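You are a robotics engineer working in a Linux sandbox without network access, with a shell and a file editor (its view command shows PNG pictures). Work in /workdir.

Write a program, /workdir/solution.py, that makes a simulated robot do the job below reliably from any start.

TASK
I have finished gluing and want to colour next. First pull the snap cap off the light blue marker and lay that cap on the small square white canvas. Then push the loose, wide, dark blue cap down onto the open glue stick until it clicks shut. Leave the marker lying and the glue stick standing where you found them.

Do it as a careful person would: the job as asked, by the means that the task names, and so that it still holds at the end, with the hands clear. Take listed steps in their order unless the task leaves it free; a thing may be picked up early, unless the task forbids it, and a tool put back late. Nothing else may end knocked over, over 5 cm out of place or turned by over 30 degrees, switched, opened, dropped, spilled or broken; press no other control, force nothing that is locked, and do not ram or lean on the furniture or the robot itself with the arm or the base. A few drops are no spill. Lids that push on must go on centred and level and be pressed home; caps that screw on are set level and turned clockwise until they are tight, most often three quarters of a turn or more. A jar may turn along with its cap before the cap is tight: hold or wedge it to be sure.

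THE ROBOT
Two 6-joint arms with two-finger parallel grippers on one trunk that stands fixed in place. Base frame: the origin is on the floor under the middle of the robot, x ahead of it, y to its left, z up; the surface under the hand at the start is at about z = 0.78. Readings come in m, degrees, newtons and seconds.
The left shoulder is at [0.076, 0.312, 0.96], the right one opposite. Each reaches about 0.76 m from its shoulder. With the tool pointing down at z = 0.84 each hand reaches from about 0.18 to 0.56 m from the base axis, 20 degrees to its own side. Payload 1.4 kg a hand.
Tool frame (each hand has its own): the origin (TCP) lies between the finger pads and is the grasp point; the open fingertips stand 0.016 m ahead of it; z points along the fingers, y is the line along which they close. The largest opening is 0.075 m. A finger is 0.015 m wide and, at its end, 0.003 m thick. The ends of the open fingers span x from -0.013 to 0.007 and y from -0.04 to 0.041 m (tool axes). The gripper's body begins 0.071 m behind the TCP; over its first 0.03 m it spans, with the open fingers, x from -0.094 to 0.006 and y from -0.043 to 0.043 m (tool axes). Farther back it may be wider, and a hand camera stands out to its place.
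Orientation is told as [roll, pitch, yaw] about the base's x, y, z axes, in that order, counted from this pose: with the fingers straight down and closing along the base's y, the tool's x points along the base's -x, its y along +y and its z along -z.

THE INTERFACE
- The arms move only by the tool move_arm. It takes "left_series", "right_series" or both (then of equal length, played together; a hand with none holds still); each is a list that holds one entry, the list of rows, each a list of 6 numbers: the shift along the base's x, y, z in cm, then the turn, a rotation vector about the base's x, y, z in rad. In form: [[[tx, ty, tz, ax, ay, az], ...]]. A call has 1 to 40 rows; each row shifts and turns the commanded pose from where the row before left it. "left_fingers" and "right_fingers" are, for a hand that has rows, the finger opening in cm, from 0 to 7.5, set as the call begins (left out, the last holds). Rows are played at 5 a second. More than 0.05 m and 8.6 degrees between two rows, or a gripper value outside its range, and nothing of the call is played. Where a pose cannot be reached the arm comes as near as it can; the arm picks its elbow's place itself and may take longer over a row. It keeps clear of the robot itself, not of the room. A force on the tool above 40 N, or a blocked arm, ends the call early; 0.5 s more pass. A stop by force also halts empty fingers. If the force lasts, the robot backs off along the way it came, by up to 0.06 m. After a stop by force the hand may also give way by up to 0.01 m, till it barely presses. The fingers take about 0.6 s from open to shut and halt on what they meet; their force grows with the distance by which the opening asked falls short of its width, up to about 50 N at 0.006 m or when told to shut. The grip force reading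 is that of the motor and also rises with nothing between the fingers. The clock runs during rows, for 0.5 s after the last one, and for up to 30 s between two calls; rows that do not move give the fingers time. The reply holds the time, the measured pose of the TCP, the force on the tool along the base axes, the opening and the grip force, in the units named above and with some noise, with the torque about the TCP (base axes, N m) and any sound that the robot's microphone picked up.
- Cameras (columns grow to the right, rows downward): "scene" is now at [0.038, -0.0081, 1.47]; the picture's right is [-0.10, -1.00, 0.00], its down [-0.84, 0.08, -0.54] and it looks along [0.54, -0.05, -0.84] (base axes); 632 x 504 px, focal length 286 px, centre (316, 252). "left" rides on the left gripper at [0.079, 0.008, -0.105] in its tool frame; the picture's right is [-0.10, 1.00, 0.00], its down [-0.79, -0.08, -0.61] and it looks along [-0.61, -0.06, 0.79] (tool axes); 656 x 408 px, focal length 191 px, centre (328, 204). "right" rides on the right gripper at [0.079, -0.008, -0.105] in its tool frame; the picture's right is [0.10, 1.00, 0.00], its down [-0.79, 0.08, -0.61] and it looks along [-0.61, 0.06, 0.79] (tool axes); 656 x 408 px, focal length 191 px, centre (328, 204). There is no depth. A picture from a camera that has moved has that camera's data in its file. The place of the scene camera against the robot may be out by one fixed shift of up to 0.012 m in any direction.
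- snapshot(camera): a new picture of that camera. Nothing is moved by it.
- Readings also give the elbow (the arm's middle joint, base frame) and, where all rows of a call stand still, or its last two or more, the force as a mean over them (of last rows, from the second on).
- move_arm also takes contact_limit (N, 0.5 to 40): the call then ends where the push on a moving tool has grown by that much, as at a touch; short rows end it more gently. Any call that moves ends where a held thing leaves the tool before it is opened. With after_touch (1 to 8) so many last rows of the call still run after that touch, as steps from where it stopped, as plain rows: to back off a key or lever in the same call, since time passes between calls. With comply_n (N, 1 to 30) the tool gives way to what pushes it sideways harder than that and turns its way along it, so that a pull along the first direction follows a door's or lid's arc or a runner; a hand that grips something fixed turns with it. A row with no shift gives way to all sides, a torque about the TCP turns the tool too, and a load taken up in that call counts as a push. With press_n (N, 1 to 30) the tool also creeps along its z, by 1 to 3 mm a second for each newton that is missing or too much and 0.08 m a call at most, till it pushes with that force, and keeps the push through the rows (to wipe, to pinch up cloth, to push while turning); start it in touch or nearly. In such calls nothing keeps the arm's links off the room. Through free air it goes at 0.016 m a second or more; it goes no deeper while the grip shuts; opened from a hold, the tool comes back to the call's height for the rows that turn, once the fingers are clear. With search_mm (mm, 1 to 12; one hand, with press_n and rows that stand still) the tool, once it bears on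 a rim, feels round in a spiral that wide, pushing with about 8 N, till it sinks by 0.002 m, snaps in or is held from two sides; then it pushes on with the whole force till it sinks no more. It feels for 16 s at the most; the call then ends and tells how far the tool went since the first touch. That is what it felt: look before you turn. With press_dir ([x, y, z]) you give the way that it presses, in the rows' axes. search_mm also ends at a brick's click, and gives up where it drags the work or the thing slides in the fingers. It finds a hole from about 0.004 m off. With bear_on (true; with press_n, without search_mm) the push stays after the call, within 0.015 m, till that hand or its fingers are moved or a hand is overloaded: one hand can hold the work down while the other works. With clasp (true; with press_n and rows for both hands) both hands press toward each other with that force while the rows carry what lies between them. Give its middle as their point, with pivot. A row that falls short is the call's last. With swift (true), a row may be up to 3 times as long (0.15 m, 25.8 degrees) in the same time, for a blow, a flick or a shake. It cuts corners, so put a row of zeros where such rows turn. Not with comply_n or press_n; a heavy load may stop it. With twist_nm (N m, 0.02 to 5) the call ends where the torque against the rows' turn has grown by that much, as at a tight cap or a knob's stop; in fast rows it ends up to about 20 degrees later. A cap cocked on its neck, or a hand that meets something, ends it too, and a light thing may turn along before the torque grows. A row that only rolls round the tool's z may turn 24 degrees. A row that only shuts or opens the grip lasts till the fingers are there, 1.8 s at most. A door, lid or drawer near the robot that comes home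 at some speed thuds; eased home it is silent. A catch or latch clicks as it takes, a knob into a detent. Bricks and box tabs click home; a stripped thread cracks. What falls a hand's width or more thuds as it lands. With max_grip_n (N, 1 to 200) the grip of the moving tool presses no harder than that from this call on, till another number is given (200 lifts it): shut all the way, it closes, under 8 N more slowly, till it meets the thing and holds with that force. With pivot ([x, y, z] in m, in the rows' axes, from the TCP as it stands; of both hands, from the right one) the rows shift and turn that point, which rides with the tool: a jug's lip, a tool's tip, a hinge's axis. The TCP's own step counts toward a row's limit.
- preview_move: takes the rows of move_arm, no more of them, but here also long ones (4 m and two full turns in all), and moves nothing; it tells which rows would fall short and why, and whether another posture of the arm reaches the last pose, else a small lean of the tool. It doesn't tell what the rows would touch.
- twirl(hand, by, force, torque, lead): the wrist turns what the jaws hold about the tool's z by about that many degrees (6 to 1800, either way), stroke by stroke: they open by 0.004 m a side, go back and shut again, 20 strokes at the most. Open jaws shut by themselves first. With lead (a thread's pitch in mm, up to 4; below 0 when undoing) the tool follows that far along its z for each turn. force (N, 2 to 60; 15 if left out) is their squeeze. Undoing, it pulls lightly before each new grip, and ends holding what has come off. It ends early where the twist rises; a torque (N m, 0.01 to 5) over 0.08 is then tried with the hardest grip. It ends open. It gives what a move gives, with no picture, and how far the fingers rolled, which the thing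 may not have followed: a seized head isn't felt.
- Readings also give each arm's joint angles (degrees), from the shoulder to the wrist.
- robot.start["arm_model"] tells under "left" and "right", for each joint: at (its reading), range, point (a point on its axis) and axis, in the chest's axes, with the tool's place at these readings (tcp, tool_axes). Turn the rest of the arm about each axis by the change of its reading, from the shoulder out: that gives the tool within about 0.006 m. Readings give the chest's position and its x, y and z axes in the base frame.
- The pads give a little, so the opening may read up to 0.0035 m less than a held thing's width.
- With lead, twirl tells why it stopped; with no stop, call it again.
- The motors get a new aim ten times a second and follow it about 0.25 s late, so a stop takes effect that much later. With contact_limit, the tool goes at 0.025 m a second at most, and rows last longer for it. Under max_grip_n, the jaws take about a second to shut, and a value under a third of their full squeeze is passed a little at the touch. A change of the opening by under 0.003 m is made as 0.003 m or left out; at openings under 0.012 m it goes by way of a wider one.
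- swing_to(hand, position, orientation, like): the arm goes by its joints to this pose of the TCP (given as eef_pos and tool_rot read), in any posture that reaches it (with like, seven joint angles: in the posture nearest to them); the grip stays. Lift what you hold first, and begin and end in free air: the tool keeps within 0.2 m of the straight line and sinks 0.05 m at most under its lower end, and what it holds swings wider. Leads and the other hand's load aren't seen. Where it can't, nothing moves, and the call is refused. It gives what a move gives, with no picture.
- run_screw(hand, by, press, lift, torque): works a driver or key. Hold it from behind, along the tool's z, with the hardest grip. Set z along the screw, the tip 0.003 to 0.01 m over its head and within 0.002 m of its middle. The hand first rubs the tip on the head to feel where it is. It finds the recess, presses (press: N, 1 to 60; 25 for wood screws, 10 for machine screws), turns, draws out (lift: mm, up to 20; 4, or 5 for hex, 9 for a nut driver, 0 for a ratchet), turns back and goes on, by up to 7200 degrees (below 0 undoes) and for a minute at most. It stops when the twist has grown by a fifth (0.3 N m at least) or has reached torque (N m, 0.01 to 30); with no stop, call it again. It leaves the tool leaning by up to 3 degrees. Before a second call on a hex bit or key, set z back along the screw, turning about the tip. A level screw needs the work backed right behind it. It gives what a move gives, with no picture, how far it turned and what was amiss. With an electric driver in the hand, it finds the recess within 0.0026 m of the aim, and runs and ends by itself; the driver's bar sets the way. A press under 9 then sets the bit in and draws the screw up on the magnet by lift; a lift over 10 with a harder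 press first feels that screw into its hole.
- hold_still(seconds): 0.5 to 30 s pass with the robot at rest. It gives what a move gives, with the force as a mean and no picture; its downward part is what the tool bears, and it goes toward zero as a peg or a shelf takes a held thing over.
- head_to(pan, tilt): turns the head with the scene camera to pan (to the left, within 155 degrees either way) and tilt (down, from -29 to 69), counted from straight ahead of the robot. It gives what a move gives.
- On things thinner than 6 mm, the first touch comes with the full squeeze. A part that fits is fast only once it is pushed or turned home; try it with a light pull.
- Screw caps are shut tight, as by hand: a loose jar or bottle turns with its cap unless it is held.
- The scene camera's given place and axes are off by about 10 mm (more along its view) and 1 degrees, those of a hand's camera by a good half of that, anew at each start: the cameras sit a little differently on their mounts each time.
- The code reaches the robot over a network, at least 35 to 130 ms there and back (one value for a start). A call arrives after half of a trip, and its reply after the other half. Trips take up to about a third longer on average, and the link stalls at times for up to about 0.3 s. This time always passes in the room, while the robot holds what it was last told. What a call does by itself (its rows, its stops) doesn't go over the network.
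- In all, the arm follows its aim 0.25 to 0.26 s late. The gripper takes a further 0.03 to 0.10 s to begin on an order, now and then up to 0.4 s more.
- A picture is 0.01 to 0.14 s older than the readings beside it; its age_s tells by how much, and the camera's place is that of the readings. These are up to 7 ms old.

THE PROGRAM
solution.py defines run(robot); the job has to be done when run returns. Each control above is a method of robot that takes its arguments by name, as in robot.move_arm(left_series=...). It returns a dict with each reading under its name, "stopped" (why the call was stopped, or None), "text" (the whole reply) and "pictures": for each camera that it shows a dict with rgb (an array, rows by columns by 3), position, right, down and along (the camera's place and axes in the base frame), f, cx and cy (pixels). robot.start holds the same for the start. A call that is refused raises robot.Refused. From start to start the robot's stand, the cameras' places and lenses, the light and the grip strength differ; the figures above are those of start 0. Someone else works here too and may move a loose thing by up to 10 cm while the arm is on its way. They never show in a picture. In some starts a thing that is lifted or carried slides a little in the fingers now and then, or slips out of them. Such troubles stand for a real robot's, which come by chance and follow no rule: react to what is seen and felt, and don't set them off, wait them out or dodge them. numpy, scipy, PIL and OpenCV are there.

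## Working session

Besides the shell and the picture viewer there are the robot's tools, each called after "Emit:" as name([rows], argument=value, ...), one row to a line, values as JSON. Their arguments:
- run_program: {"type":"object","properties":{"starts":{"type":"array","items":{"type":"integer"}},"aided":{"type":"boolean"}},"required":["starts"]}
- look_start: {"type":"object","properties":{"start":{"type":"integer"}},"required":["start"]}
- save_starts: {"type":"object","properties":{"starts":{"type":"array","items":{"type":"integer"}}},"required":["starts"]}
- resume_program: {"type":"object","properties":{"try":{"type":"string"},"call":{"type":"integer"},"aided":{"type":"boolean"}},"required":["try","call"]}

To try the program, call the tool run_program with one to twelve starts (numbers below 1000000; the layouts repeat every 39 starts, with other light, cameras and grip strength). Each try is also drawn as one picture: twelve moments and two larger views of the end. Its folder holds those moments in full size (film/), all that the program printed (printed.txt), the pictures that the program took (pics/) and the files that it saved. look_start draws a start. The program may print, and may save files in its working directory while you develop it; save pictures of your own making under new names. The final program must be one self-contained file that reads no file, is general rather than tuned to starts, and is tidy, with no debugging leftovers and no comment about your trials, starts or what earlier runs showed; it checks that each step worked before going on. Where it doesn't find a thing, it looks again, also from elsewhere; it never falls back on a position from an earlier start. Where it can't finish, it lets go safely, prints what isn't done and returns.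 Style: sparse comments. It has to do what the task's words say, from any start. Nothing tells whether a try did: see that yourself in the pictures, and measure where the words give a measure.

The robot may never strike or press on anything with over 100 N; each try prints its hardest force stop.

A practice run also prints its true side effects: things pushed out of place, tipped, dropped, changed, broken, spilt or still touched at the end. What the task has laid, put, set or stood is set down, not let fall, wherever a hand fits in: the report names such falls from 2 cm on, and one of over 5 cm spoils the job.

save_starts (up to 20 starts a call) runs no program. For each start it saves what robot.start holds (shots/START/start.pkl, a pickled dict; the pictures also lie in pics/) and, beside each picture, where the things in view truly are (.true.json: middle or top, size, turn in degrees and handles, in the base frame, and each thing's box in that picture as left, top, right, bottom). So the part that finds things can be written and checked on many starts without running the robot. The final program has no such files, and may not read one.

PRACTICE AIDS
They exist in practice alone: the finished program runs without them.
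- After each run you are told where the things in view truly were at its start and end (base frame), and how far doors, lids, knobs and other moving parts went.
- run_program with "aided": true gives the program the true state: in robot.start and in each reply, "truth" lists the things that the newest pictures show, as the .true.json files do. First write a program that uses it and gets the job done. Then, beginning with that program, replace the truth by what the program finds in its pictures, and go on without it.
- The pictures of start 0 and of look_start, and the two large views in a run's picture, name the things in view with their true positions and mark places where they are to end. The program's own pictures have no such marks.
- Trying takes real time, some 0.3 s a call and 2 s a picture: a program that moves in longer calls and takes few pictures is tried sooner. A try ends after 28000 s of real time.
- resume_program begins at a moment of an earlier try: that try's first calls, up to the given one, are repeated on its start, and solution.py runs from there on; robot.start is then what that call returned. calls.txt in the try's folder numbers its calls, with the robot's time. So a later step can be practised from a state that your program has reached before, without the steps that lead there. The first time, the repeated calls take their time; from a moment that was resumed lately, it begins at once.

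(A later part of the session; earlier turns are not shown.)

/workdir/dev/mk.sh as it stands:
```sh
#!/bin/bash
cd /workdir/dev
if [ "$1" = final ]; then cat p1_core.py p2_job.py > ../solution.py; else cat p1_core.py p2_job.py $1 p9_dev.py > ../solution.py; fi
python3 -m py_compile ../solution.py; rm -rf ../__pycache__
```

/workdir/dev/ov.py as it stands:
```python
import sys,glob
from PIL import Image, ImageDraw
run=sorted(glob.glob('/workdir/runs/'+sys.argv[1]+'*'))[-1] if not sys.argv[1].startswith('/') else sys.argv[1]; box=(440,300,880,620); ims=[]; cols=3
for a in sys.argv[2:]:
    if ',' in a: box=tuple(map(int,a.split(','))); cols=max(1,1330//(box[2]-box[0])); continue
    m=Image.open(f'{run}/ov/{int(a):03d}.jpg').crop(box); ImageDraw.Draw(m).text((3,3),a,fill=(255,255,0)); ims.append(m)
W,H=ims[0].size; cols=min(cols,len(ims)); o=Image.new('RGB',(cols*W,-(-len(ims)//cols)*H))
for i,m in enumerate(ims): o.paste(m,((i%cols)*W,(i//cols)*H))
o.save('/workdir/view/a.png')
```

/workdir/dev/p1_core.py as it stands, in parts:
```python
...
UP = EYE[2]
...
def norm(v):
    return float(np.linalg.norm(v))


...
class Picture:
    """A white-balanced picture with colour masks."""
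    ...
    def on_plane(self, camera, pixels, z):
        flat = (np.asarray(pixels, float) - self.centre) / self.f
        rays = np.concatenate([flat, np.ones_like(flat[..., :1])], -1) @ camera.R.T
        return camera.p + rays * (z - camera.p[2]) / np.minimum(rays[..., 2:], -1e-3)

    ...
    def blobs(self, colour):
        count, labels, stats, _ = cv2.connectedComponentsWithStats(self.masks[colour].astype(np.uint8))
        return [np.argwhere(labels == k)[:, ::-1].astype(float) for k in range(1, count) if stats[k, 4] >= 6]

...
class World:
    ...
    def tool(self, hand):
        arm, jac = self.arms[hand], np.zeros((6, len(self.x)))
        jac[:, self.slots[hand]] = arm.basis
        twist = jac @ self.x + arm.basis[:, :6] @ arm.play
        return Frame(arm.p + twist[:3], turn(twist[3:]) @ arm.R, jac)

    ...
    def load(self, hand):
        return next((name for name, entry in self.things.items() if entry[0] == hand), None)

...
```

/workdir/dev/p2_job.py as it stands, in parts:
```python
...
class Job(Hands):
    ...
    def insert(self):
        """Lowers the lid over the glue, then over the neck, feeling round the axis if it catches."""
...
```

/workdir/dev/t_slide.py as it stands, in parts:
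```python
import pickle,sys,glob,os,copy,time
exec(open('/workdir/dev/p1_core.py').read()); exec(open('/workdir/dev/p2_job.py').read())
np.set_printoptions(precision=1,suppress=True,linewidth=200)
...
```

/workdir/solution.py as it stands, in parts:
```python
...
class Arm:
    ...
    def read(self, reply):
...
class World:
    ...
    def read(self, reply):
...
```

```bash
cd /workdir; cat dev/t_tap.py; grep 'insert\| rel ' runs/023_start25/log.txt | grep -v 'look r' | sed -e 's/dtool.*rel/rel/' -e 's/<close_stick\|<close_[a-z]*\|<clos[a-z]*//' | cut -c1-120 | sed -n 6,60p
```

```text
import glob,re,sys,numpy as np
import cv2
vec=lambda s:np.array([float(x) for x in s.split()])
seat=[]; T=[]
for pre in sys.argv[1:]:
  for d in sorted(glob.glob('/workdir/runs/'+pre+'*')):
    L=open(d+'/log.txt').read().split('\n'); last=None; taps=[]
    for i,l in enumerate(L):
        if ' hover<insert' in l and ' sink<insert' in L[i+1]:
            j=i+1; S=[]
            while ' sink<insert' in L[j] and 'hover' not in L[j]: S.append(L[j]); j+=1
            tcp=vec(re.findall(r'tcp \[(.*?)\]',l)[0]); a=np.arctan2(tcp[1]+312,tcp[0]-76); R=np.array([[np.cos(a),np.sin(a)],[-np.sin(a),np.cos(a)]])
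            k=j
            while ' look l' not in L[k]: k+=1
            if ' rel ' not in L[k]: continue
            rel=vec(re.findall(r'rel \[(.*?)\]',L[k])[0])
            if len(S)==2 and 'hover<sink' not in L[j]: continue
            m=R@vec(re.findall(r'miss \[(.*?)\]',S[0])[0])[:2]; ok=rel[2]<75.5
            T.append((*m,ok)); taps.append(ok)
            if ok: seat.append(R@rel[:2])
    print(d.split('/')[-1][4:],len(taps),end='; ')
T=np.array(T); seat=np.array(seat)
o=np.full((480,960,3),255,np.uint8)
for k in range(0,961,80): cv2.line(o,(k,0),(k,480),(200,200,200) if k%240 else (0,0,0)); cv2.line(o,(0,k),(960,k),(200,200,200) if k%240 else (0,0,0))
for x,y,ok in T: cv2.circle(o,(int(240+80*x),int(240-80*y)),5,(0,170,0) if ok else (0,0,255),-1)
for x,y in seat: cv2.circle(o,(int(720+80*x),int(240-80*y)),5,(255,0,0),-1)
print('\nrate',T[:,2].mean(),'seat',seat.mean(0),seat.std(0)); cv2.imwrite('/workdir/view/a.png',o)
91 t149 sink<insert r tcp [513.3 -72.0 890.4] lag [ 0 -2  3] Fz-1 w25.8  miss [ 0.3 -0.5  1.7] 0.3
93 look l canvas,lid,stick rel [ 0.1 -0.0 84.6]
94 t151 hover<insert r tcp [513.3 -71.5 890.0] lag [ 1 -2  3] Fz-1 w25.8  miss [0.6 0.3 2.1] 0.4
95 t152 hover<insert r tcp [513.2 -70.9 890.1] lag [ 1 -1  5] Fz-0 w25.8  miss [0.5 0.9 2.1] 0.5
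96 t153 hover<insert r tcp [513.3 -72.3 888.4] lag [0 0 4] Fz-1 w25.8  miss [ 0.6 -0.5  0.4] 0.3
97 t155 hover<insert r tcp [513.1 -71.0 887.6] lag [ 1 -1 -6] Fz0 w25.8  miss [ 0.5  0.8 -0.4] 0.1
98 t156 hover<insert r tcp [513.3 -71.4 888.1] lag [ 1  0 -6] Fz-0 w25.8  miss [0.6 0.4 0.1] 0.1
99 t157 sink<insert r tcp [513.0 -71.9 887.2] lag [ 1  0 -4] Fz1 w25.8  miss [ 0.3 -0.1  2.2] 0.1
100 t158 sink<insert r tcp [514.1 -71.0 884.5] lag [ 2  0 -3] Fz1 w25.8  miss [1.4 0.8 3.5] 0.5
101 t160 hover<sink<insert r tcp [514.1 -71.5 891.4] lag [-1 -1 -8] Fz-4 w25.8  miss [1.4 0.3 1.8] 0.2
103 look l canvas,cap,lid,stick rel [ 0.9 -0.1 85.1]
104 t162 hover<insert r tcp [511.1 -73.1 888.7] lag [ 0 -2 -5] Fz-1 w25.8  miss [-1.0 -1.1  0.8] 0.2
105 t163 hover<insert r tcp [512.8 -71.6 890.1] lag [-1 -2  4] Fz0 w25.8  miss [0.7 0.4 2.2] 0.4
106 t164 hover<insert r tcp [513.6 -71.5 887.4] lag [ 1 -1  3] Fz-1 w25.8  miss [ 1.5  0.5 -0.4] 0.2
107 t166 hover<insert r tcp [512.0 -71.7 886.6] lag [ 0 -1 -8] Fz-0 w25.8  miss [-0.1  0.3 -1.2] 0.2
108 t167 sink<insert r tcp [512.0 -71.7 886.5] lag [ 0  0 -6] Fz0 w25.8  miss [-0.1  0.3  1.7] 0.2
109 t168 sink<insert r tcp [511.9 -70.9 884.9] lag [ 0  0 -3] Fz1 w25.8  miss [-0.2  1.1  4.0] 0.1
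110 t170 hover<sink<insert r tcp [511.7 -71.4 889.2] lag [ -3  -1 -11] Fz-2 w25.8  miss [-0.4  0.6 -0.7] 0.2
112 look l canvas,lid,stick rel [-1.2  0.1 82.6]
113 t173 hover<insert r tcp [513.8 -71.2 890.8] lag [-1  1  5] Fz0 w25.8  miss [0.5 0.2 2.7] 0.2
114 t174 sink<insert r tcp [512.7 -71.5 885.3] lag [1 2 8] Fz2 w25.8  miss [-0.6 -0.1  0.2] 0.2
115 t176 sink<insert r tcp [514.0 -71.2 883.8] lag [-1  1  7] Fz2 w25.8  miss [0.6 0.2 2.7] 0.3
116 t177 sink<insert r tcp [516.5 -70.9 883.8] lag [ 4  3 13] Fz4 w25.8  miss [3.2 0.4 5.2] 0.9
117 t179 hover<sink<insert r tcp [513.6 -72.4 886.6] lag [ 0 -2  1] Fz-1 w25.8  miss [ 0.3 -1.0 -2.2] 0.2
119 look l canvas,lid,stick rel [ 0.3 -0.5 80.1]
120 t182 hover<insert r tcp [511.5 -71.9 888.6] lag [ 0 -2 -7] Fz0 w25.8  miss [-1.1  0.5  0.5] 0.3
121 t183 hover<insert r tcp [511.6 -71.8 888.9] lag [-2  0 -6] Fz-1 w25.8  miss [-0.9  0.6  0.8] 0.2
122 t184 hover<insert r tcp [512.6 -72.1 889.4] lag [-2  1 -5] Fz-0 w25.8  miss [0.1 0.3 1.2] 0.3
123 t186 sink<insert r tcp [511.8 -73.0 884.6] lag [0 1 6] Fz-0 w25.8  miss [-0.8 -0.6 -0.5] 0.2
124 t187 sink<insert r tcp [513.7 -72.1 884.0] lag [ 2  2 10] Fz2 w25.8  miss [1.1 0.3 2.9] 0.4
125 t188 sink<insert r tcp [517.5 -69.9 883.8] lag [ 6  3 12] Fz4 w25.8  miss [5.0 2.5 5.2] 1.6
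126 t190 hover<sink<insert r tcp [513.2 -72.7 887.7] lag [0 0 2] Fz-1 w25.8  miss [ 0.6 -0.3 -1.2] 0.2
128 look l canvas,lid,stick rel [ 0.2 -1.6 81.3]
129 t193 hover<insert r tcp [514.2 -73.0 889.1] lag [ 1 -1  5] Fz-1 w25.8  miss [ 1.5 -1.6  1.3] 0.6
130 t194 hover<insert r tcp [513.4 -71.6 888.4] lag [ 1 -1  5] Fz0 w25.8  miss [ 0.6 -0.2  0.6] 0.3
131 t195 hover<insert r tcp [511.7 -71.3 884.5] lag [ 1 -1  3] Fz1 w25.8  miss [-1.0  0.1 -3.2] 0.4
132 t196 hover<insert r tcp [512.6 -71.7 885.5] lag [-1 -1 -1] Fz-2 w25.8  miss [-0.1 -0.2 -2.2] 0.3
133 t197 sink<insert r tcp [512.9 -72.0 885.9] lag [0 0 2] Fz1 w25.8  miss [ 0.1 -0.5  1.1] 0.2
134 t198 sink<insert r tcp [513.5 -71.4 884.3] lag [1 0 4] Fz2 w25.8  miss [ 0.7 -0.0  3.6] 0.1
135 t200 hover<sink<insert r tcp [512.8 -72.4 886.9] lag [-2 -1 -4] Fz-1 w25.8  miss [-0.0 -1.0 -2.4] 0.3
137 look l canvas,lid,stick rel [-1.1 -0.6 80.7]
138 t202 hover<insert r tcp [512.5 -70.8 890.3] lag [-1 -1 -6] Fz0 w25.8  miss [-0.6  1.2  2.3] 0.4
139 t204 hover<insert r tcp [513.0 -71.8 889.4] lag [-1  0 -5] Fz0 w25.8  miss [-0.1  0.2  1.5] 0.2
140 t206 sink<insert r tcp [512.5 -71.7 884.9] lag [1 0 7] Fz1 w25.8  miss [-0.6  0.3 -0.1] 0.2
141 t207 sink<insert r tcp [514.1 -70.8 884.4] lag [ 2  2 10] Fz1 w25.8  miss [1.1 1.2 3.4] 0.8
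142 t209 hover<sink<insert r tcp [512.7 -72.2 885.7] lag [-1  0  1] Fz-2 w25.8  miss [-0.3 -0.2 -3.8] 0.3
144 look l canvas,lid,stick rel [-1.2 -0.6 79.3]
145 t211 hover<insert r tcp [512.1 -72.1 886.4] lag [-2  0  0] Fz-1 w25.8  miss [-0.7 -0.1 -1.4] 0.3
146 t212 hover<insert r tcp [513.5 -72.4 888.3] lag [-1  0  1] Fz-1 w25.8  miss [ 0.7 -0.4  0.5] 0.2
147 t213 hover<insert r tcp [512.4 -72.7 885.3] lag [0 0 1] Fz1 w25.8  miss [-0.4 -0.7 -2.5] 0.1
148 t214 hover<insert r tcp [512.2 -72.8 885.6] lag [-2 -2 -2] Fz-1 w25.8  miss [-0.6 -0.9 -2.1] 0.2
149 t215 hover<insert r tcp [513.7 -72.6 888.4] lag [-1 -1 -1] Fz0 w25.8  miss [ 0.9 -0.6  0.6] 0.1
150 t216 sink<insert r tcp [513.1 -72.6 884.2] lag [ 1 -1  2] Fz1 w25.8  miss [ 0.3 -0.6 -0.6] 0.1
151 t217 sink<insert r tcp [513.9 -71.8 884.7] lag [2 0 7] Fz1 w25.8  miss [1.1 0.1 3.9] 0.4
152 t219 hover<sink<insert r tcp [513.2 -72.5 888.5] lag [ 0 -2  1] Fz-0 w25.8  miss [ 0.4 -0.5 -1.2] 0.1
```

```bash
cd /workdir; bash dev/mk.sh final; awk 'length>120{print FILENAME": "FNR": "length}' solution.py; python3 -m pyflakes solution.py 2>&1 | head; grep -n '#' solution.py; grep -n 'open(\|print(' solution.py; python3 - <<'E'
import ast,re
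s=open('/workdir/solution.py').read(); t=ast.parse(s)
names=[n.name for n in ast.walk(t) if isinstance(n,(ast.FunctionDef,ast.ClassDef))]+re.findall(r'\b[A-Z][A-Z_]{2,}\b',s)
print([n for n in set(names) if len(re.findall(r'\b'+n+r'\b',s))<2])
E
sed -n '/    def uncap/,/    def lid_grasp/p' solution.py; wc -l solution.py; md5sum solution.py
```

```text
python3.13: No module named pyflakes
21:# Sizes, m.
33:# Colour weights by which the inside of an outline exceeds its outside.
37:# Round things as sections along their own z: from, to, radius, colour, colours of the lower and upper rim.
389:        # More than friction explains means that the aim isn't where it was reckoned to be.
637:        # Blur swells or shrinks a whole outline: that part of the misfit counts less.
805:            # The shortest way round may run the wrist into its stop.
1144:        # The fingertips reach a little below the cap.
1314:            print("The lid clicked, but the closed stick can't be made out.")
1346:            print("Setback:", trouble)
1358:                print("Not done:", "; ".join(what for _, what in steps[done:]))
1360:        print("Done.")
['INTER_LINEAR', 'BORDER_REPLICATE', 'INTER_CUBIC']
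    def uncap(self):
        world = self.world
        if "marker" not in world.things:
            return
        if not self.holder("marker"):
            self.take("marker", lambda: self.rod_grasp("marker", ["left"], self.NEAR_GRIP, [0]))
            self.homes.setdefault("marker", (world.middle("marker"), level(heading(world.thing("marker").R[:, 2]))))
        self.lift("marker", 0.05)
        for _ in range(3):
            self.convey("left", *self.offer())
            self.check_load("marker")
            if norm(self.offer()[0] - world.tool("left").p) < 0.015:
                break
        self.clasp("marker", lambda: self.rod_grasp("marker", ["right"], self.FAR_GRIP, [180]))
        self.pull()
        self.tell_ends()

    def pull(self):
        """Draws the hands apart along the marker till it parts."""
        left, right = self.arms["left"], self.arms["right"]
        axis, before = level(heading(self.world.thing("marker").R[:, 2])), norm(right.p - left.p)
        self.heard = ""
        for stretch in (0.028, *[0.012] * 8):
            goals = {arm.name: (arm.aim[0] + way * stretch, arm.aim[1]) for arm, way in ((left, -axis), (right, axis))}
            holding = self.attempt(lambda: self.steer(goals, speed=0.03)) and right.width > PEN_RADIUS
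            if "pop" in self.heard or holding and norm(right.p - left.p) > before + 0.04:
                return
            if not holding:
                raise Setback("the fingers slid off the marker")
        raise Setback("the cap doesn't come off")

    def tell_ends(self):
        """Sees from the head which hand has come away with the barrel and which with the cap."""
        world, picture = self.world, self.shoot("scene")
        marker, tool = world.thing("marker"), world.tool("right")
        inward = level(heading(tool.R[:, 2]))
        ends = {"left": (marker.p, marker.R[:, 2]),
                "right": (tool.p + tool.R[:, 2] * 0.009 - inward * (PEN_LENGTH - self.FAR_GRIP), inward)}
        blue = picture.on_plane(picture.frame, np.argwhere(picture.masks["sky"])[:, ::-1], tool.p[2] - 0.008)

        def shaft(hand):
            """The length of blue that shows beyond where a cap in that hand would end."""
            end, along = ends[hand]
            near = blue[np.linalg.norm(blue - end - along * 0.075, axis=1) < 0.03]
            return np.ptp(near @ along) if len(near) else 0
        hand, other = HANDS[::-1] if shaft("right") > shaft("left") + 0.02 else HANDS
        (rear, along), (crown, down) = ends[hand], ends[other]
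        del world.things["marker"]
        world.put("barrel", rear, swing(UP, along), self.HELD, hand)
        world.put("cap", crown + down * CAP_LENGTH, swing(UP, -down), self.HELD, other)
        middle, axis = self.homes["marker"]
        axis = axis if hand == "left" else -axis
        self.homes["barrel"] = middle - axis * CAP_LENGTH / 2, axis
        self.check_holds()

    def check_canvas(self, hand):
        """Looks for the canvas from higher up if it isn't where it was."""
        if "canvas" not in self.look(hand):
            if self.holder("barrel"):
                self.return_barrel()
            self.locate("canvas")
            self.survey(hand)

    def lay_cap(self):
        world = self.world
        if self.holder("barrel") == "right":
            self.let_go()
        if not self.holder("cap"):
            self.return_barrel()
            self.locate("cap")
            self.take("cap", lambda: self.rod_grasp("cap", HANDS[::-1], CAP_LENGTH / 2, (0, 180)))
            self.lift("cap", 0.05)
        hand = self.holder("cap")
        self.check_canvas(hand)
        spot, yaw = self.canvas_spot(), heading(world.thing("cap").R[:, 2])

        def options():
            for extra in (0, 30, -30, 60, -60, 90, -90):
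                p, R = self.carry("cap", CAP_LENGTH / 2, spot, level(yaw + extra))
                if self.reachable(hand, (p, R), (p + UP * 0.06, R)):
                    yield self.room(hand, p, R, 0.04, ("canvas",)), level(yaw + extra)
        # The fingertips reach a little below the cap.
        self.lay("cap", spot + UP * 0.0025, self.roomiest(options(), "lay the cap"))
        self.check_canvas(hand)
        if not world.over_canvas(world.middle("cap"), -CAP_LENGTH / 2):
            raise Setback("the cap isn't on the canvas")
        self.park(hand)

    def at_home(self, name):
        point, axis = self.homes[name]
        return (not self.holder(name) and name not in self.lost and norm(self.world.middle(name) - point) < 0.02
                and self.world.thing(name).R[:, 2] @ axis > np.cos(np.radians(12)))

    def return_barrel(self):
        def gets_home(hand, grasp):
            return self.reachable(hand, self.carry("barrel", LENGTH["barrel"] / 2, *self.homes["barrel"], grasp))
        if self.at_home("barrel"):
            return
        if not self.holder("barrel"):
            self.take("barrel", lambda: self.rod_grasp("barrel", HANDS, 0.04, (0, 180), gets_home))
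            self.lift("barrel", 0.05)
        hand = self.holder("barrel")
        self.lay("barrel", *self.homes["barrel"])
        if not self.at_home("barrel"):
            raise Setback("the marker isn't back in its place")
        self.park(hand)

    def lid_grasp(self):
1364 solution.py
04cf24631844043984c5015dd1bc5b7c  solution.py
```

```bash
cd /workdir; python3 - <<'E'
s=open('dev/p2_job.py').read()
old='''        blue = picture.on_plane(picture.frame, np.argwhere(picture.masks["sky"])[:, ::-1], tool.p[2] - 0.008)
'''
new='''        blue = picture.on_plane(picture.frame, np.vstack([np.empty((0, 2)), *picture.blobs("sky")]), tool.p[2] - 0.008)
'''
assert old in s
open('dev/p2_job.py','w').write(s.replace(old,new))
E
python3 - <<'E'
import sys; sys.path.insert(0,'/workdir/dev')
from p1_core import *
import pickle
start,_=pickle.load(open('/workdir/runs/023_start25/calls.pkl','rb'))
p=Picture(start['pictures']['scene']); b=p.on_plane(p.frame,np.vstack([np.empty((0,2))]),0.8); print(b.shape, b[np.linalg.norm(b-UP,axis=1)<.03].shape)
E
bash dev/mk.sh final; awk 'length>120{print FILENAME": "FNR": "length}' solution.py; cp solution.py dev/final_v5.py; md5sum solution.py
```

```text
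(0, 3) (0, 3)
3e0a4968b2d364692a1228ca053cd220  solution.py
```

Emit:
run_program(starts=[37,38,3901,7805,12093,54321,98770,234567,345681,456795,678902,876543])

```text
start 37: the program ran to its end; ended at 188 s after 115 calls; force stops 0; side effects: none; picture: runs/024_start37/film.png
truly, at the start (base frame, m): marker middle [0.516, 0.2, 0.787], turned -90.0 degrees; glue stick middle [0.51, -0.07, 0.823], turned -90.0 degrees; glue stick cap middle [0.52, -0.15, 0.793], turned -90.0 degrees; small canvas middle [0.39, 0.07, 0.788], turned -90.0 degrees; ink bottle cap middle [0.618, -0.029, 0.829], turned -140.0 degrees; ink bottle middle [0.618, -0.029, 0.806], turned -140.0 degrees
truly, at the end (base frame, m): marker middle [0.518, 0.198, 0.787], turned -91.0 degrees; glue stick middle [0.511, -0.07, 0.823], turned -90.0 degrees; marker cap middle [0.391, 0.071, 0.803], turned 178.0 degrees; small canvas middle [0.39, 0.07, 0.788], turned -90.0 degrees; glue stick cap middle [0.511, -0.07, 0.863], turned -81.0 degrees
truly, parts that move: press platen slides from 0 (shut) to 41 (open) mm: 0 at the start, 0 to 0 on the way, 0 at the end; screw handle turns from 0 (shut) to 360 (open) degrees: 0 at the start, 0 to 0 on the way, 0 at the end
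Done.

start 38: the program ran to its end; ended at 188 s after 112 calls; force stops 0; side effects: none; picture: runs/024_start38/film.png
truly, at the start (base frame, m): marker middle [0.516, 0.2, 0.787], turned -90.0 degrees; glue stick middle [0.51, -0.07, 0.823], turned -90.0 degrees; glue stick cap middle [0.52, -0.15, 0.793], turned -90.0 degrees; small canvas middle [0.39, 0.07, 0.788], turned -90.0 degrees; ink bottle cap middle [0.618, -0.029, 0.829], turned -140.0 degrees; ink bottle middle [0.618, -0.029, 0.806], turned -140.0 degrees
truly, at the end (base frame, m): marker middle [0.518, 0.194, 0.787], turned -92.0 degrees; glue stick middle [0.509, -0.071, 0.823], turned -90.0 degrees; marker cap middle [0.389, 0.073, 0.803], turned 177.0 degrees; small canvas middle [0.39, 0.07, 0.788], turned -90.0 degrees; glue stick cap middle [0.509, -0.071, 0.863], turned -81.0 degrees
truly, parts that move: press platen slides from 0 (shut) to 41 (open) mm: 0 at the start, 0 to 0 on the way, 0 at the end; screw handle turns from 0 (shut) to 360 (open) degrees: 0 at the start, 0 to 0 on the way, 0 at the end
Done.

start 3901: the program ran to its end; ended at 224 s after 131 calls; force stops 0; side effects: none; picture: runs/024_start3901/film.png
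truly, at the start (base frame, m): marker middle [0.566, 0.2, 0.787], turned -90.0 degrees; glue stick middle [0.56, -0.07, 0.823], turned -90.0 degrees; small canvas middle [0.44, 0.07, 0.788], turned -90.0 degrees; glue stick cap middle [0.57, -0.15, 0.793], turned -90.0 degrees
truly, at the end (base frame, m): marker middle [0.565, 0.198, 0.787], turned -90.0 degrees; glue stick middle [0.559, -0.07, 0.823], turned -90.0 degrees; marker cap middle [0.441, 0.072, 0.803], turned 179.0 degrees; small canvas middle [0.44, 0.07, 0.788], turned -90.0 degrees; glue stick cap middle [0.559, -0.07, 0.863], turned -82.0 degrees
truly, parts that move: press platen slides from 0 (shut) to 41 (open) mm: 0 at the start, 0 to 0 on the way, 0 at the end; screw handle turns from 0 (shut) to 360 (open) degrees: 0 at the start, 0 to 0 on the way, 0 at the end
Done.

start 7805: the program ran to its end; ended at 288 s after 193 calls; force stops 0; side effects: none; picture: runs/024_start7805/film.png
truly, at the start (base frame, m): marker middle [0.566, 0.2, 0.787], turned -90.0 degrees; glue stick middle [0.56, -0.07, 0.823], turned -90.0 degrees; glue stick cap middle [0.57, -0.15, 0.793], turned -90.0 degrees; small canvas middle [0.44, 0.07, 0.788], turned -90.0 degrees; ink bottle cap middle [0.668, -0.029, 0.829], turned -140.0 degrees
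truly, at the end (base frame, m): marker middle [0.573, 0.192, 0.787], turned -91.0 degrees; glue stick middle [0.557, -0.071, 0.823], turned -90.0 degrees; marker cap middle [0.44, 0.07, 0.803], turned 179.0 degrees; small canvas middle [0.44, 0.07, 0.788], turned -90.0 degrees; glue stick cap middle [0.557, -0.071, 0.863], turned -81.0 degrees
truly, parts that move: press platen slides from 0 (shut) to 41 (open) mm: 0 at the start, 0 to 0 on the way, 0 at the end; screw handle turns from 0 (shut) to 360 (open) degrees: 0 at the start, 0 to 0 on the way, 0 at the end
Done.

start 12093: the program ran to its end; ended at 200 s after 122 calls; force stops 0; side effects: none; picture: runs/024_start12093/film.png
truly, at the start (base frame, m): marker middle [0.516, 0.2, 0.787], turned -90.0 degrees; glue stick middle [0.51, -0.07, 0.823], turned -90.0 degrees; small canvas middle [0.39, 0.07, 0.788], turned -90.0 degrees; glue stick cap middle [0.52, -0.15, 0.793], turned -90.0 degrees; ink bottle cap middle [0.618, -0.029, 0.829], turned -140.0 degrees; ink bottle middle [0.618, -0.029, 0.806], turned -140.0 degrees
truly, at the end (base frame, m): marker middle [0.518, 0.197, 0.787], turned -91.0 degrees; glue stick middle [0.509, -0.07, 0.823], turned -90.0 degrees; marker cap middle [0.389, 0.073, 0.803], turned -180.0 degrees; small canvas middle [0.39, 0.07, 0.788], turned -90.0 degrees; glue stick cap middle [0.509, -0.07, 0.863], turned -81.0 degrees
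truly, parts that move: press platen slides from 0 (shut) to 41 (open) mm: 0 at the start, 0 to 0 on the way, 0 at the end; screw handle turns from 0 (shut) to 360 (open) degrees: 0 at the start, 0 to 0 on the way, 0 at the end
Done.

start 54321: the program ran to its end; ended at 193 s after 121 calls; force stops 0; side effects: none; picture: runs/024_start54321/film.png
truly, at the start (base frame, m): marker middle [0.516, 0.2, 0.787], turned -90.0 degrees; glue stick middle [0.51, -0.07, 0.823], turned -90.0 degrees; glue stick cap middle [0.52, -0.15, 0.793], turned -90.0 degrees; small canvas middle [0.39, 0.07, 0.788], turned -90.0 degrees; ink bottle cap middle [0.618, -0.029, 0.829], turned -140.0 degrees; ink bottle middle [0.618, -0.029, 0.806], turned -140.0 degrees
truly, at the end (base frame, m): marker middle [0.517, 0.197, 0.787], turned -90.0 degrees; glue stick middle [0.511, -0.07, 0.823], turned -90.0 degrees; marker cap middle [0.391, 0.071, 0.803], turned 178.0 degrees; small canvas middle [0.39, 0.07, 0.788], turned -90.0 degrees; glue stick cap middle [0.511, -0.07, 0.863], turned -81.0 degrees
truly, parts that move: press platen slides from 0 (shut) to 41 (open) mm: 0 at the start, 0 to 0 on the way, 0 at the end; screw handle turns from 0 (shut) to 360 (open) degrees: 0 at the start, 0 to 0 on the way, 0 at the end
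Done.

start 98770: the program ran to its end; ended at 254 s after 162 calls; force stops 0; side effects: none; picture: runs/024_start98770/film.png
truly, at the start (base frame, m): marker middle [0.466, 0.2, 0.787], turned -90.0 degrees; glue stick middle [0.46, -0.07, 0.823], turned -90.0 degrees; small canvas middle [0.34, 0.07, 0.788], turned -90.0 degrees; glue stick cap middle [0.47, -0.15, 0.793], turned -90.0 degrees; ink bottle cap middle [0.568, -0.028, 0.829], turned -140.0 degrees; ink bottle middle [0.568, -0.028, 0.806], turned -140.0 degrees; burnisher middle [0.618, 0.505, 0.783], turned -3.0 degrees; marker cap middle [0.526, 0.2, 0.787], turned -90.0 degrees
truly, at the end (base frame, m): marker middle [0.474, 0.197, 0.788], turned -91.0 degrees; glue stick middle [0.46, -0.07, 0.823], turned -90.0 degrees; marker cap middle [0.34, 0.071, 0.803], turned 179.0 degrees; small canvas middle [0.34, 0.07, 0.788], turned -90.0 degrees; glue stick cap middle [0.46, -0.07, 0.863], turned -80.0 degrees
truly, parts that move: press platen slides from 0 (shut) to 41 (open) mm: 0 at the start, 0 to 0 on the way, 0 at the end; screw handle turns from 0 (shut) to 360 (open) degrees: 0 at the start, 0 to 0 on the way, 0 at the end
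Done.

start 234567: the program ran to its end; ended at 219 s after 133 calls; force stops 0; side effects: none; picture: runs/024_start234567/film.png
truly, at the start (base frame, m): marker middle [0.566, 0.2, 0.787], turned -90.0 degrees; glue stick middle [0.56, -0.07, 0.823], turned -90.0 degrees; small canvas middle [0.44, 0.07, 0.788], turned -90.0 degrees; glue stick cap middle [0.57, -0.15, 0.793], turned -90.0 degrees
truly, at the end (base frame, m): marker middle [0.579, 0.196, 0.788], turned -91.0 degrees; glue stick middle [0.558, -0.07, 0.823], turned -90.0 degrees; marker cap middle [0.44, 0.07, 0.803], turned 178.0 degrees; small canvas middle [0.44, 0.07, 0.788], turned -90.0 degrees; glue stick cap middle [0.558, -0.07, 0.863], turned -81.0 degrees
truly, parts that move: press platen slides from 0 (shut) to 41 (open) mm: 0 at the start, 0 to 0 on the way, 0 at the end; screw handle turns from 0 (shut) to 360 (open) degrees: 0 at the start, 0 to 0 on the way, 0 at the end
Done.

start 345681: the program ran to its end; ended at 191 s after 121 calls; force stops 0; side effects: none; picture: runs/024_start345681/film.png
truly, at the start (base frame, m): marker middle [0.466, 0.2, 0.787], turned -90.0 degrees; glue stick middle [0.46, -0.07, 0.823], turned -90.0 degrees; glue stick cap middle [0.47, -0.15, 0.793], turned -90.0 degrees; small canvas middle [0.34, 0.07, 0.788], turned -90.0 degrees; ink bottle cap middle [0.568, -0.029, 0.829], turned -140.0 degrees; ink bottle middle [0.568, -0.029, 0.806], turned -140.0 degrees; burnisher middle [0.618, 0.505, 0.783], turned -3.0 degrees; marker cap middle [0.526, 0.2, 0.787], turned -90.0 degrees; marker middle [0.663, -0.021, 0.787], turned -73.0 degrees
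truly, at the end (base frame, m): marker middle [0.474, 0.196, 0.787], turned -91.0 degrees; glue stick middle [0.461, -0.07, 0.823], turned -89.0 degrees; marker cap middle [0.34, 0.069, 0.803], turned -179.0 degrees; small canvas middle [0.34, 0.07, 0.788], turned -90.0 degrees; glue stick cap middle [0.461, -0.07, 0.863], turned -73.0 degrees
truly, parts that move: press platen slides from 0 (shut) to 41 (open) mm: 0 at the start, 0 to 0 on the way, 0 at the end; screw handle turns from 0 (shut) to 360 (open) degrees: 0 at the start, 0 to 0 on the way, 0 at the end
Done.

start 456795: the program ran to its end; ended at 194 s after 124 calls; force stops 0; side effects: none; picture: runs/024_start456795/film.png
truly, at the start (base frame, m): marker middle [0.516, 0.2, 0.787], turned -90.0 degrees; glue stick middle [0.51, -0.07, 0.823], turned -90.0 degrees; small canvas middle [0.39, 0.07, 0.788], turned -90.0 degrees; glue stick cap middle [0.52, -0.15, 0.793], turned -90.0 degrees; ink bottle cap middle [0.618, -0.029, 0.829], turned -140.0 degrees; ink bottle middle [0.618, -0.029, 0.806], turned -140.0 degrees
truly, at the end (base frame, m): marker middle [0.522, 0.201, 0.788], turned -90.0 degrees; glue stick middle [0.509, -0.071, 0.823], turned -90.0 degrees; marker cap middle [0.392, 0.072, 0.803], turned -178.0 degrees; small canvas middle [0.39, 0.07, 0.788], turned -90.0 degrees; glue stick cap middle [0.509, -0.071, 0.863], turned -81.0 degrees
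truly, parts that move: press platen slides from 0 (shut) to 41 (open) mm: 0 at the start, 0 to 0 on the way, 0 at the end; screw handle turns from 0 (shut) to 360 (open) degrees: 0 at the start, 0 to 0 on the way, 0 at the end
Done.

start 678902: the program ran to its end; ended at 289 s after 191 calls; force stops 0; side effects: none; picture: runs/024_start678902/film.png
truly, at the start (base frame, m): marker middle [0.516, 0.2, 0.787], turned -90.0 degrees; glue stick middle [0.51, -0.07, 0.823], turned -90.0 degrees; glue stick cap middle [0.52, -0.15, 0.793], turned -90.0 degrees; small canvas middle [0.39, 0.07, 0.788], turned -90.0 degrees; ink bottle cap middle [0.618, -0.029, 0.829], turned -140.0 degrees; ink bottle middle [0.618, -0.029, 0.806], turned -140.0 degrees
truly, at the end (base frame, m): marker middle [0.518, 0.198, 0.787], turned -92.0 degrees; glue stick middle [0.508, -0.071, 0.823], turned -90.0 degrees; marker cap middle [0.388, 0.071, 0.803], turned 179.0 degrees; small canvas middle [0.39, 0.07, 0.788], turned -90.0 degrees; glue stick cap middle [0.508, -0.071, 0.863], turned -81.0 degrees
truly, parts that move: press platen slides from 0 (shut) to 41 (open) mm: 0 at the start, 0 to 0 on the way, 0 at the end; screw handle turns from 0 (shut) to 360 (open) degrees: 0 at the start, 0 to 0 on the way, 0 at the end
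Setback: the cap isn't on the canvas
Done.

start 876543: the program ran to its end; ended at 182 s after 119 calls; force stops 0; side effects: none; picture: runs/024_start876543/film.png
truly, at the start (base frame, m): marker middle [0.466, 0.2, 0.787], turned -90.0 degrees; glue stick middle [0.46, -0.07, 0.823], turned -90.0 degrees; glue stick cap middle [0.47, -0.15, 0.793], turned -90.0 degrees; small canvas middle [0.34, 0.07, 0.788], turned -90.0 degrees; ink bottle cap middle [0.568, -0.029, 0.829], turned -140.0 degrees; ink bottle middle [0.568, -0.029, 0.806], turned -140.0 degrees; burnisher middle [0.618, 0.505, 0.783], turned -3.0 degrees; marker cap middle [0.526, 0.2, 0.787], turned -90.0 degrees; marker middle [0.663, -0.021, 0.787], turned -73.0 degrees
truly, at the end (base frame, m): marker middle [0.468, 0.198, 0.787], turned -92.0 degrees; glue stick middle [0.46, -0.07, 0.823], turned -90.0 degrees; marker cap middle [0.34, 0.069, 0.803], turned -178.0 degrees; small canvas middle [0.341, 0.07, 0.788], turned -90.0 degrees; glue stick cap middle [0.46, -0.07, 0.863], turned -76.0 degrees
truly, parts that move: press platen slides from 0 (shut) to 41 (open) mm: 0 at the start, 0 to 0 on the way, 0 at the end; screw handle turns from 0 (shut) to 360 (open) degrees: 0 at the start, 0 to 0 on the way, 0 at the end
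Done.
```

```bash
cd /workdir/runs/024_start678902; ls; sed -n 38,78p calls.txt | cut -c1-110; ls pics | sed -n 1,200p | grep png | tr '\n' ' '
```

```text
calls.txt
film
film.png
pics
printed.txt
solution.py
38 65.6 s move_arm
39 66.9 s move_arm
40 67.0 s snapshot
41 67.0 s snapshot
42 68.7 s move_arm
43 68.8 s snapshot
44 70.0 s move_arm
45 70.1 s snapshot
46 71.7 s move_arm
47 73.3 s move_arm
48 74.8 s move_arm
49 77.4 s move_arm
50 77.5 s snapshot
51 78.5 s snapshot
52 80.6 s move_arm
53 82.2 s move_arm
54 83.5 s move_arm
55 88.9 s move_arm
56 95.9 s move_arm
57 95.9 s snapshot
58 99.4 s move_arm
59 99.4 s snapshot
60 103.2 s move_arm
61 105.0 s move_arm
62 106.5 s move_arm
63 109.1 s move_arm
64 109.2 s snapshot
65 111.8 s move_arm
66 115.5 s move_arm
67 120.7 s move_arm
68 121.7 s move_arm
69 121.8 s snapshot
70 125.3 s move_arm
71 125.3 s snapshot
72 127.9 s move_arm
73 128.0 s snapshot
74 129.3 s move_arm
75 129.4 s snapshot
76 131.8 s move_arm
77 133.5 s move_arm
78 133.6 s snapshot
000_left.png 000_right.png 000_scene.png 003_scene.png 006_right.png 008_right.png 012_left.png 015_left.png 018_left.png 021_left.png 023_left.png 025_left.png 029_left.png 032_left.png 035_left.png 036_right.png 038_left.png 039_right.png 042_right.png 044_right.png 049_scene.png 050_right.png 052_right.png 054_right.png 060_right.png 061_right.png 071_left.png 073_left.png 080_left.png 087_right.png 089_right.png 091_right.png 094_right.png 097_right.png 098_right.png 100_right.png 103_right.png 109_right.png 110_right.png 116_right.png 118_right.png 120_right.png 124_right.png 127_right.png 131_right.png 134_right.png 135_left.png 138_right.png 139_left.png 142_right.png 143_left.png 149_right.png 150_left.png 158_right.png 159_left.png 166_right.png 167_left.png 178_right.png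 179_left.png 186_right.png 187_left.png 198_right.png 199_left.png 206_right.png 207_left.png 219_left.png 220_right.png 
```

```bash
cd /workdir/runs/024_start678902/pics; python3 - <<'E'
from PIL import Image, ImageDraw
names=['050_right','052_right','054_right','060_right','061_right','087_right','089_right','094_right','109_right']
o=Image.new('RGB',(1260,3*300))
for i,n in enumerate(names):
    m=Image.open(n+'.png').convert('RGB').crop((188,50,468,250)).rotate(180).resize((420,300),Image.BICUBIC); ImageDraw.Draw(m).text((3,3),n,fill=(255,255,0)); o.paste(m,(i%3*420,i//3*300))
o.save('/workdir/view/a.png')
E
```

```text
(no output)
```

View /workdir/view/a.png

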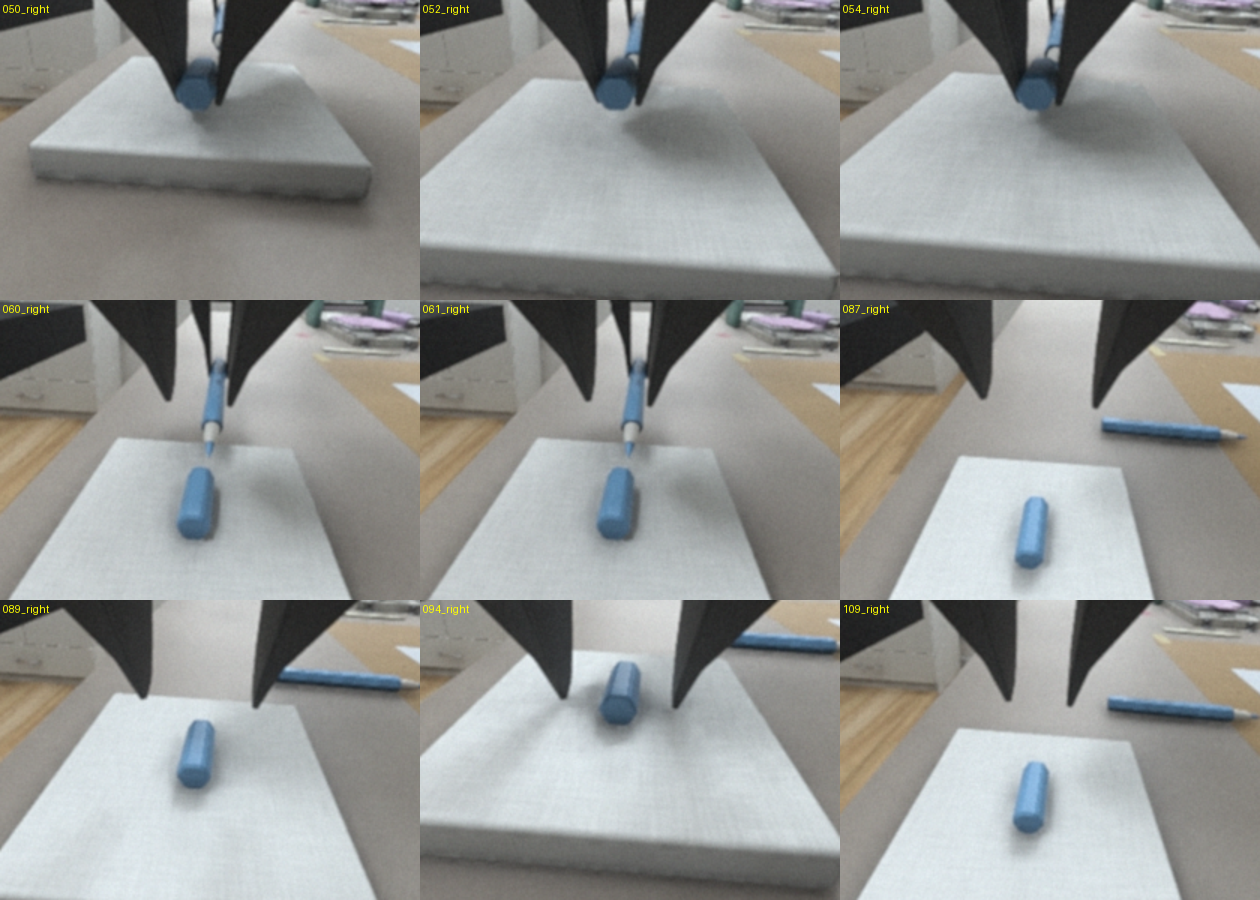

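```bash
cd /workdir; bash dev/mk.sh; sed -n 1,60p dev/t_dump.py | head -40
```

```text
import pickle,sys,glob,os,copy,traceback
os.environ['REPLAY']='1'
exec(open('/workdir/dev/p1_core.v3.py').read()); exec(open('/workdir/dev/p2_job.v3.py').read())
class Stop(Exception): pass
class Replay:
    class Refused(Exception): pass
    def __init__(s,run): s.start,s.calls=pickle.load(open(run+'/calls.pkl','rb')); s.k=0
    def __getattr__(s,name):
        def f(**kw):
            if s.k>=len(s.calls): raise Stop()
            n,_,rep=s.calls[s.k]; s.k+=1
            if n!=name: raise Stop()
            return rep
        return f
def one(run):
    out=[]
    class J(Job):
        def look(s,hand):
            st=[f.name for f in traceback.extract_stack()]
            w=copy.deepcopy(s.world); k=s.robot.k
            seen=super().look(hand)
            out.append(dict(run=run,k=k+1,hand=hand,stack=st[st.index('attempt')+1:-1],world=w,shot=s.robot.calls[k][2]['pictures'][hand],seen=seen))
            return seen
    try: J(Replay(run)).work()
    except Stop: print('stop',run)
    pickle.dump(out,open('/tmp/looks_%s.pkl'%run.split('/')[-1],'wb')); return len(out)
if __name__=='__main__':
    import multiprocessing as mp
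    print(mp.Pool(4).map(one,sorted(glob.glob('/workdir/runs/012_start*'))))
```

Emit:
run_program(starts=[678902])

```text
start 678902: the program ran to its end; ended at 225 s after 141 calls; force stops 0; side effects: none; picture: runs/025_start678902/film.png
truly, at the start (base frame, m): marker middle [0.516, 0.2, 0.787], turned -90.0 degrees; glue stick middle [0.51, -0.07, 0.823], turned -90.0 degrees; glue stick cap middle [0.52, -0.15, 0.793], turned -90.0 degrees; small canvas middle [0.39, 0.07, 0.788], turned -90.0 degrees; ink bottle cap middle [0.618, -0.029, 0.829], turned -140.0 degrees; ink bottle middle [0.618, -0.029, 0.806], turned -140.0 degrees
truly, at the end (base frame, m): marker middle [0.523, 0.195, 0.788], turned -92.0 degrees; glue stick middle [0.509, -0.07, 0.823], turned -90.0 degrees; marker cap middle [0.388, 0.07, 0.803], turned 179.0 degrees; small canvas middle [0.391, 0.07, 0.788], turned -90.0 degrees; glue stick cap middle [0.509, -0.07, 0.863], turned -81.0 degrees
truly, parts that move: press platen slides from 0 (shut) to 41 (open) mm: 0 at the start, 0 to 0 on the way, 0 at the end; screw handle turns from 0 (shut) to 360 (open) degrees: 0 at the start, 0 to 0 on the way, 0 at the end
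Setback: the cap isn't on the canvas
Done.
```

```bash
cd /workdir; grep -A16 'heard: pop' runs/025_start678902/log.txt | cut -c1-200; echo; for d in runs/023_*; do grep -A1 'rise<lay<lay_cap' $d/log.txt | tail -1 | cut -c1-170; done
```

```text
40 t68 pull<uncap l tcp [382.7 221.4 832.6] lag [ 2 -1  1] Fz-0 w13.4  heard: pop
40 t68 pull<uncap r tcp [376.3  33.8 817.1] lag [ 1  3 -3] Fz-1 w13.9  heard: pop
41 scene
42 look r canvas dtool [ 1.3 -0.3  0.1] 0.3 barrel@l[382.3 182.3 823.0] cap@r[377.4  39.6 809.7]
43 t70 convey<lay<lay_cap r tcp [383.1  67.5 827.9] lag [1 0 3] Fz-0 w13.9  miss [ 2.8 -1.4  0.5] 0.6
44 look r canvas dtool [-0.6  0.1  0.2] 0.1 barrel@l[382.2 182.5 822.8] cap@r[382.3  73.7 820.8]
45 t71 lay<lay_cap r tcp [381.1  69.1 821.5] lag [4 1 8] Fz2 w13.9  miss [0.8 0.2 0.6] 0.3
46 look r canvas dtool [0.3 0.1 0.2] 0.0 barrel@l[382.1 182.4 822.7] cap@r[381.2  75.3 814.3]
47 t73 lay<lay_cap r tcp [381.1  69.1 813.2] lag [4 2 9] Fz3 w13.9  miss [0.8 0.2 1.3] 0.1
48 t75 relax<release<lay<lay_cap r tcp [380.6  69.3 813.6] lag [ 1  0 -1] Fz-1 w13.9 
49 t76 grip<release<lay<lay_cap r tcp [380.8  69.4 813.5] lag [ 1  0 -1] Fz-1 w24.0 
50 t79 rise<lay<lay_cap r tcp [381.5  70.0 873.1] lag [ -1  -1 -10] Fz-1 w24.0  miss [ 0.7  0.6 -0.4] 0.3
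51 look r barrel,cap dtool [-1.5  2.4 -0.2] 0.2 barrel@l[380.8 186.4 821.1] cap[380.1  73.9 806.5]
52 look r barrel,canvas,cap dtool [-0.1  0.3 -0.1] 0.1 canvas[313.2  77.1 780.0] barrel@l[380.6 187.6 819.4]
   !! SETBACK the cap isn't on the canvas
53 t82 relax<free_hands r tcp [379.7  72.5 874.6] lag [ 0  0 -2] Fz-1 w24.0 
54 t83 grip<free_hands r tcp [380.5  73.8 875.0] lag [ 0  1 -2] Fz0 w45.9 
55 t85 rise<park<free_hands r tcp [381.3  74.0 915.0] lag [ -1  -1 -10] Fz-3 w45.9  miss [0.7 0.2 0.0] 0.2

51 look r barrel,canvas,cap dtool [-0.5  1.7  0.1] 0.2 canvas[395.8  70.6 779.9] barrel@l[398.3 176.1 818.9]
52 look r barrel,canvas,cap dtool [-0.7  1.6 -0.1] 0.2 canvas[342.6  72.9 779.9] barrel@l[344.0 184.2 820.5]
52 look r barrel,canvas,cap dtool [-0.4  1.8  0.4] 0.2 canvas[392.9  71.6 779.9] barrel@l[397.7 179.6 820.9]
52 look r barrel,cap dtool [-1.1  2.6  0.2] 0.2 barrel@l[335.6 178.3 819.9] cap[335.4  67.1 807.2]
54 look r barrel,canvas,cap dtool [-0.5  1.8 -0.8] 0.2 canvas[385.1  74.8 780.0] barrel@l[389.5 182.4 823.6]
55 look r barrel,canvas,cap dtool [-0.2  1.3 -0.1] 0.2 barrel@l[394.2 175.4 823.2]
52 look r barrel,canvas,cap dtool [-0.9  1.6 -0.3] 0.2 canvas[387.0  73.4 779.9] barrel@l[391.7 182.4 825.1]
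51 look r barrel,cap dtool [-1.2  1.6  0.4] 0.1 barrel@l[389.5 183.5 819.0]
51 look r barrel,canvas,cap dtool [-0.8  1.0  0.6] 0.2 canvas[391.9  77.3 779.9] barrel@l[395.2 183.5 820.4]
52 look r barrel,canvas,cap dtool [-1.3  2.0  0.0] 0.3 canvas[379.3  76.6 780.0] barrel@l[379.2 182.9 820.5] cap[379.1  72.8 807.7]
51 look r barrel,canvas,cap dtool [0.3 1.8 0.1] 0.2 canvas[396.0  68.2 779.9] barrel@l[399.8 179.6 822.4]
53 look r barrel,canvas,cap dtool [-0.8  2.6  0.2] 0.2 canvas[395.2  76.5 779.9] barrel@l[395.4 186.1 820.4] cap[395.8  72.5 806.3]
```

```bash
cd /workdir; grep 'look r' runs/025_start678902/log.txt | sed -n 10,20p | cut -c1-170; python3 dev/ov.py 025_start678902 0,0,1312,816 51 52; python3 -c "
from PIL import Image
m=Image.open('/workdir/view/a.png'); m.resize((m.width*3//4,m.height*3//4)).save('/workdir/view/a.png')"
```

```text
51 look r barrel,cap dtool [-1.5  2.4 -0.2] 0.2 barrel@l[380.8 186.4 821.1] cap[380.1  73.9 806.5]
52 look r barrel,canvas,cap dtool [-0.1  0.3 -0.1] 0.1 canvas[313.2  77.1 780.0] barrel@l[380.6 187.6 819.4]
70 look r barrel,cap dtool [-0.5  0.6 -0.7] 0.1
72 look r barrel,canvas,cap dtool [-0.2  0.2  0.8] 0.1 canvas[379.1  76.3 780.0]
74 look r canvas,cap dtool [0.1 0.6 0.4] 0.1
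77 look r barrel,canvas,cap dtool [ 0.3 -0.2  0.1] 0.1 barrel[510.2 214.0 787.1]
80 look r barrel,canvas dtool [ 0.1 -0.3  0.1] 0.1 barrel[498.1 212.5 787.1] cap@r[380.7  74.3 820.9]
81 look r barrel,canvas dtool [-0.0 -0.0 -0.0] 0.0 cap@r[380.7  74.3 820.9]
83 look r barrel,canvas dtool [-0.8  0.2 -0.1] 0.0 cap@r[380.0  74.8 820.0]
85 look r barrel,canvas dtool [0.1 0.5 0.4] 0.0 cap@r[377.6  75.7 813.0]
90 look r barrel,canvas,cap dtool [0.4 1.1 0.2] 0.2 canvas[379.6  78.1 780.0] barrel[497.8 211.3 787.0]
```

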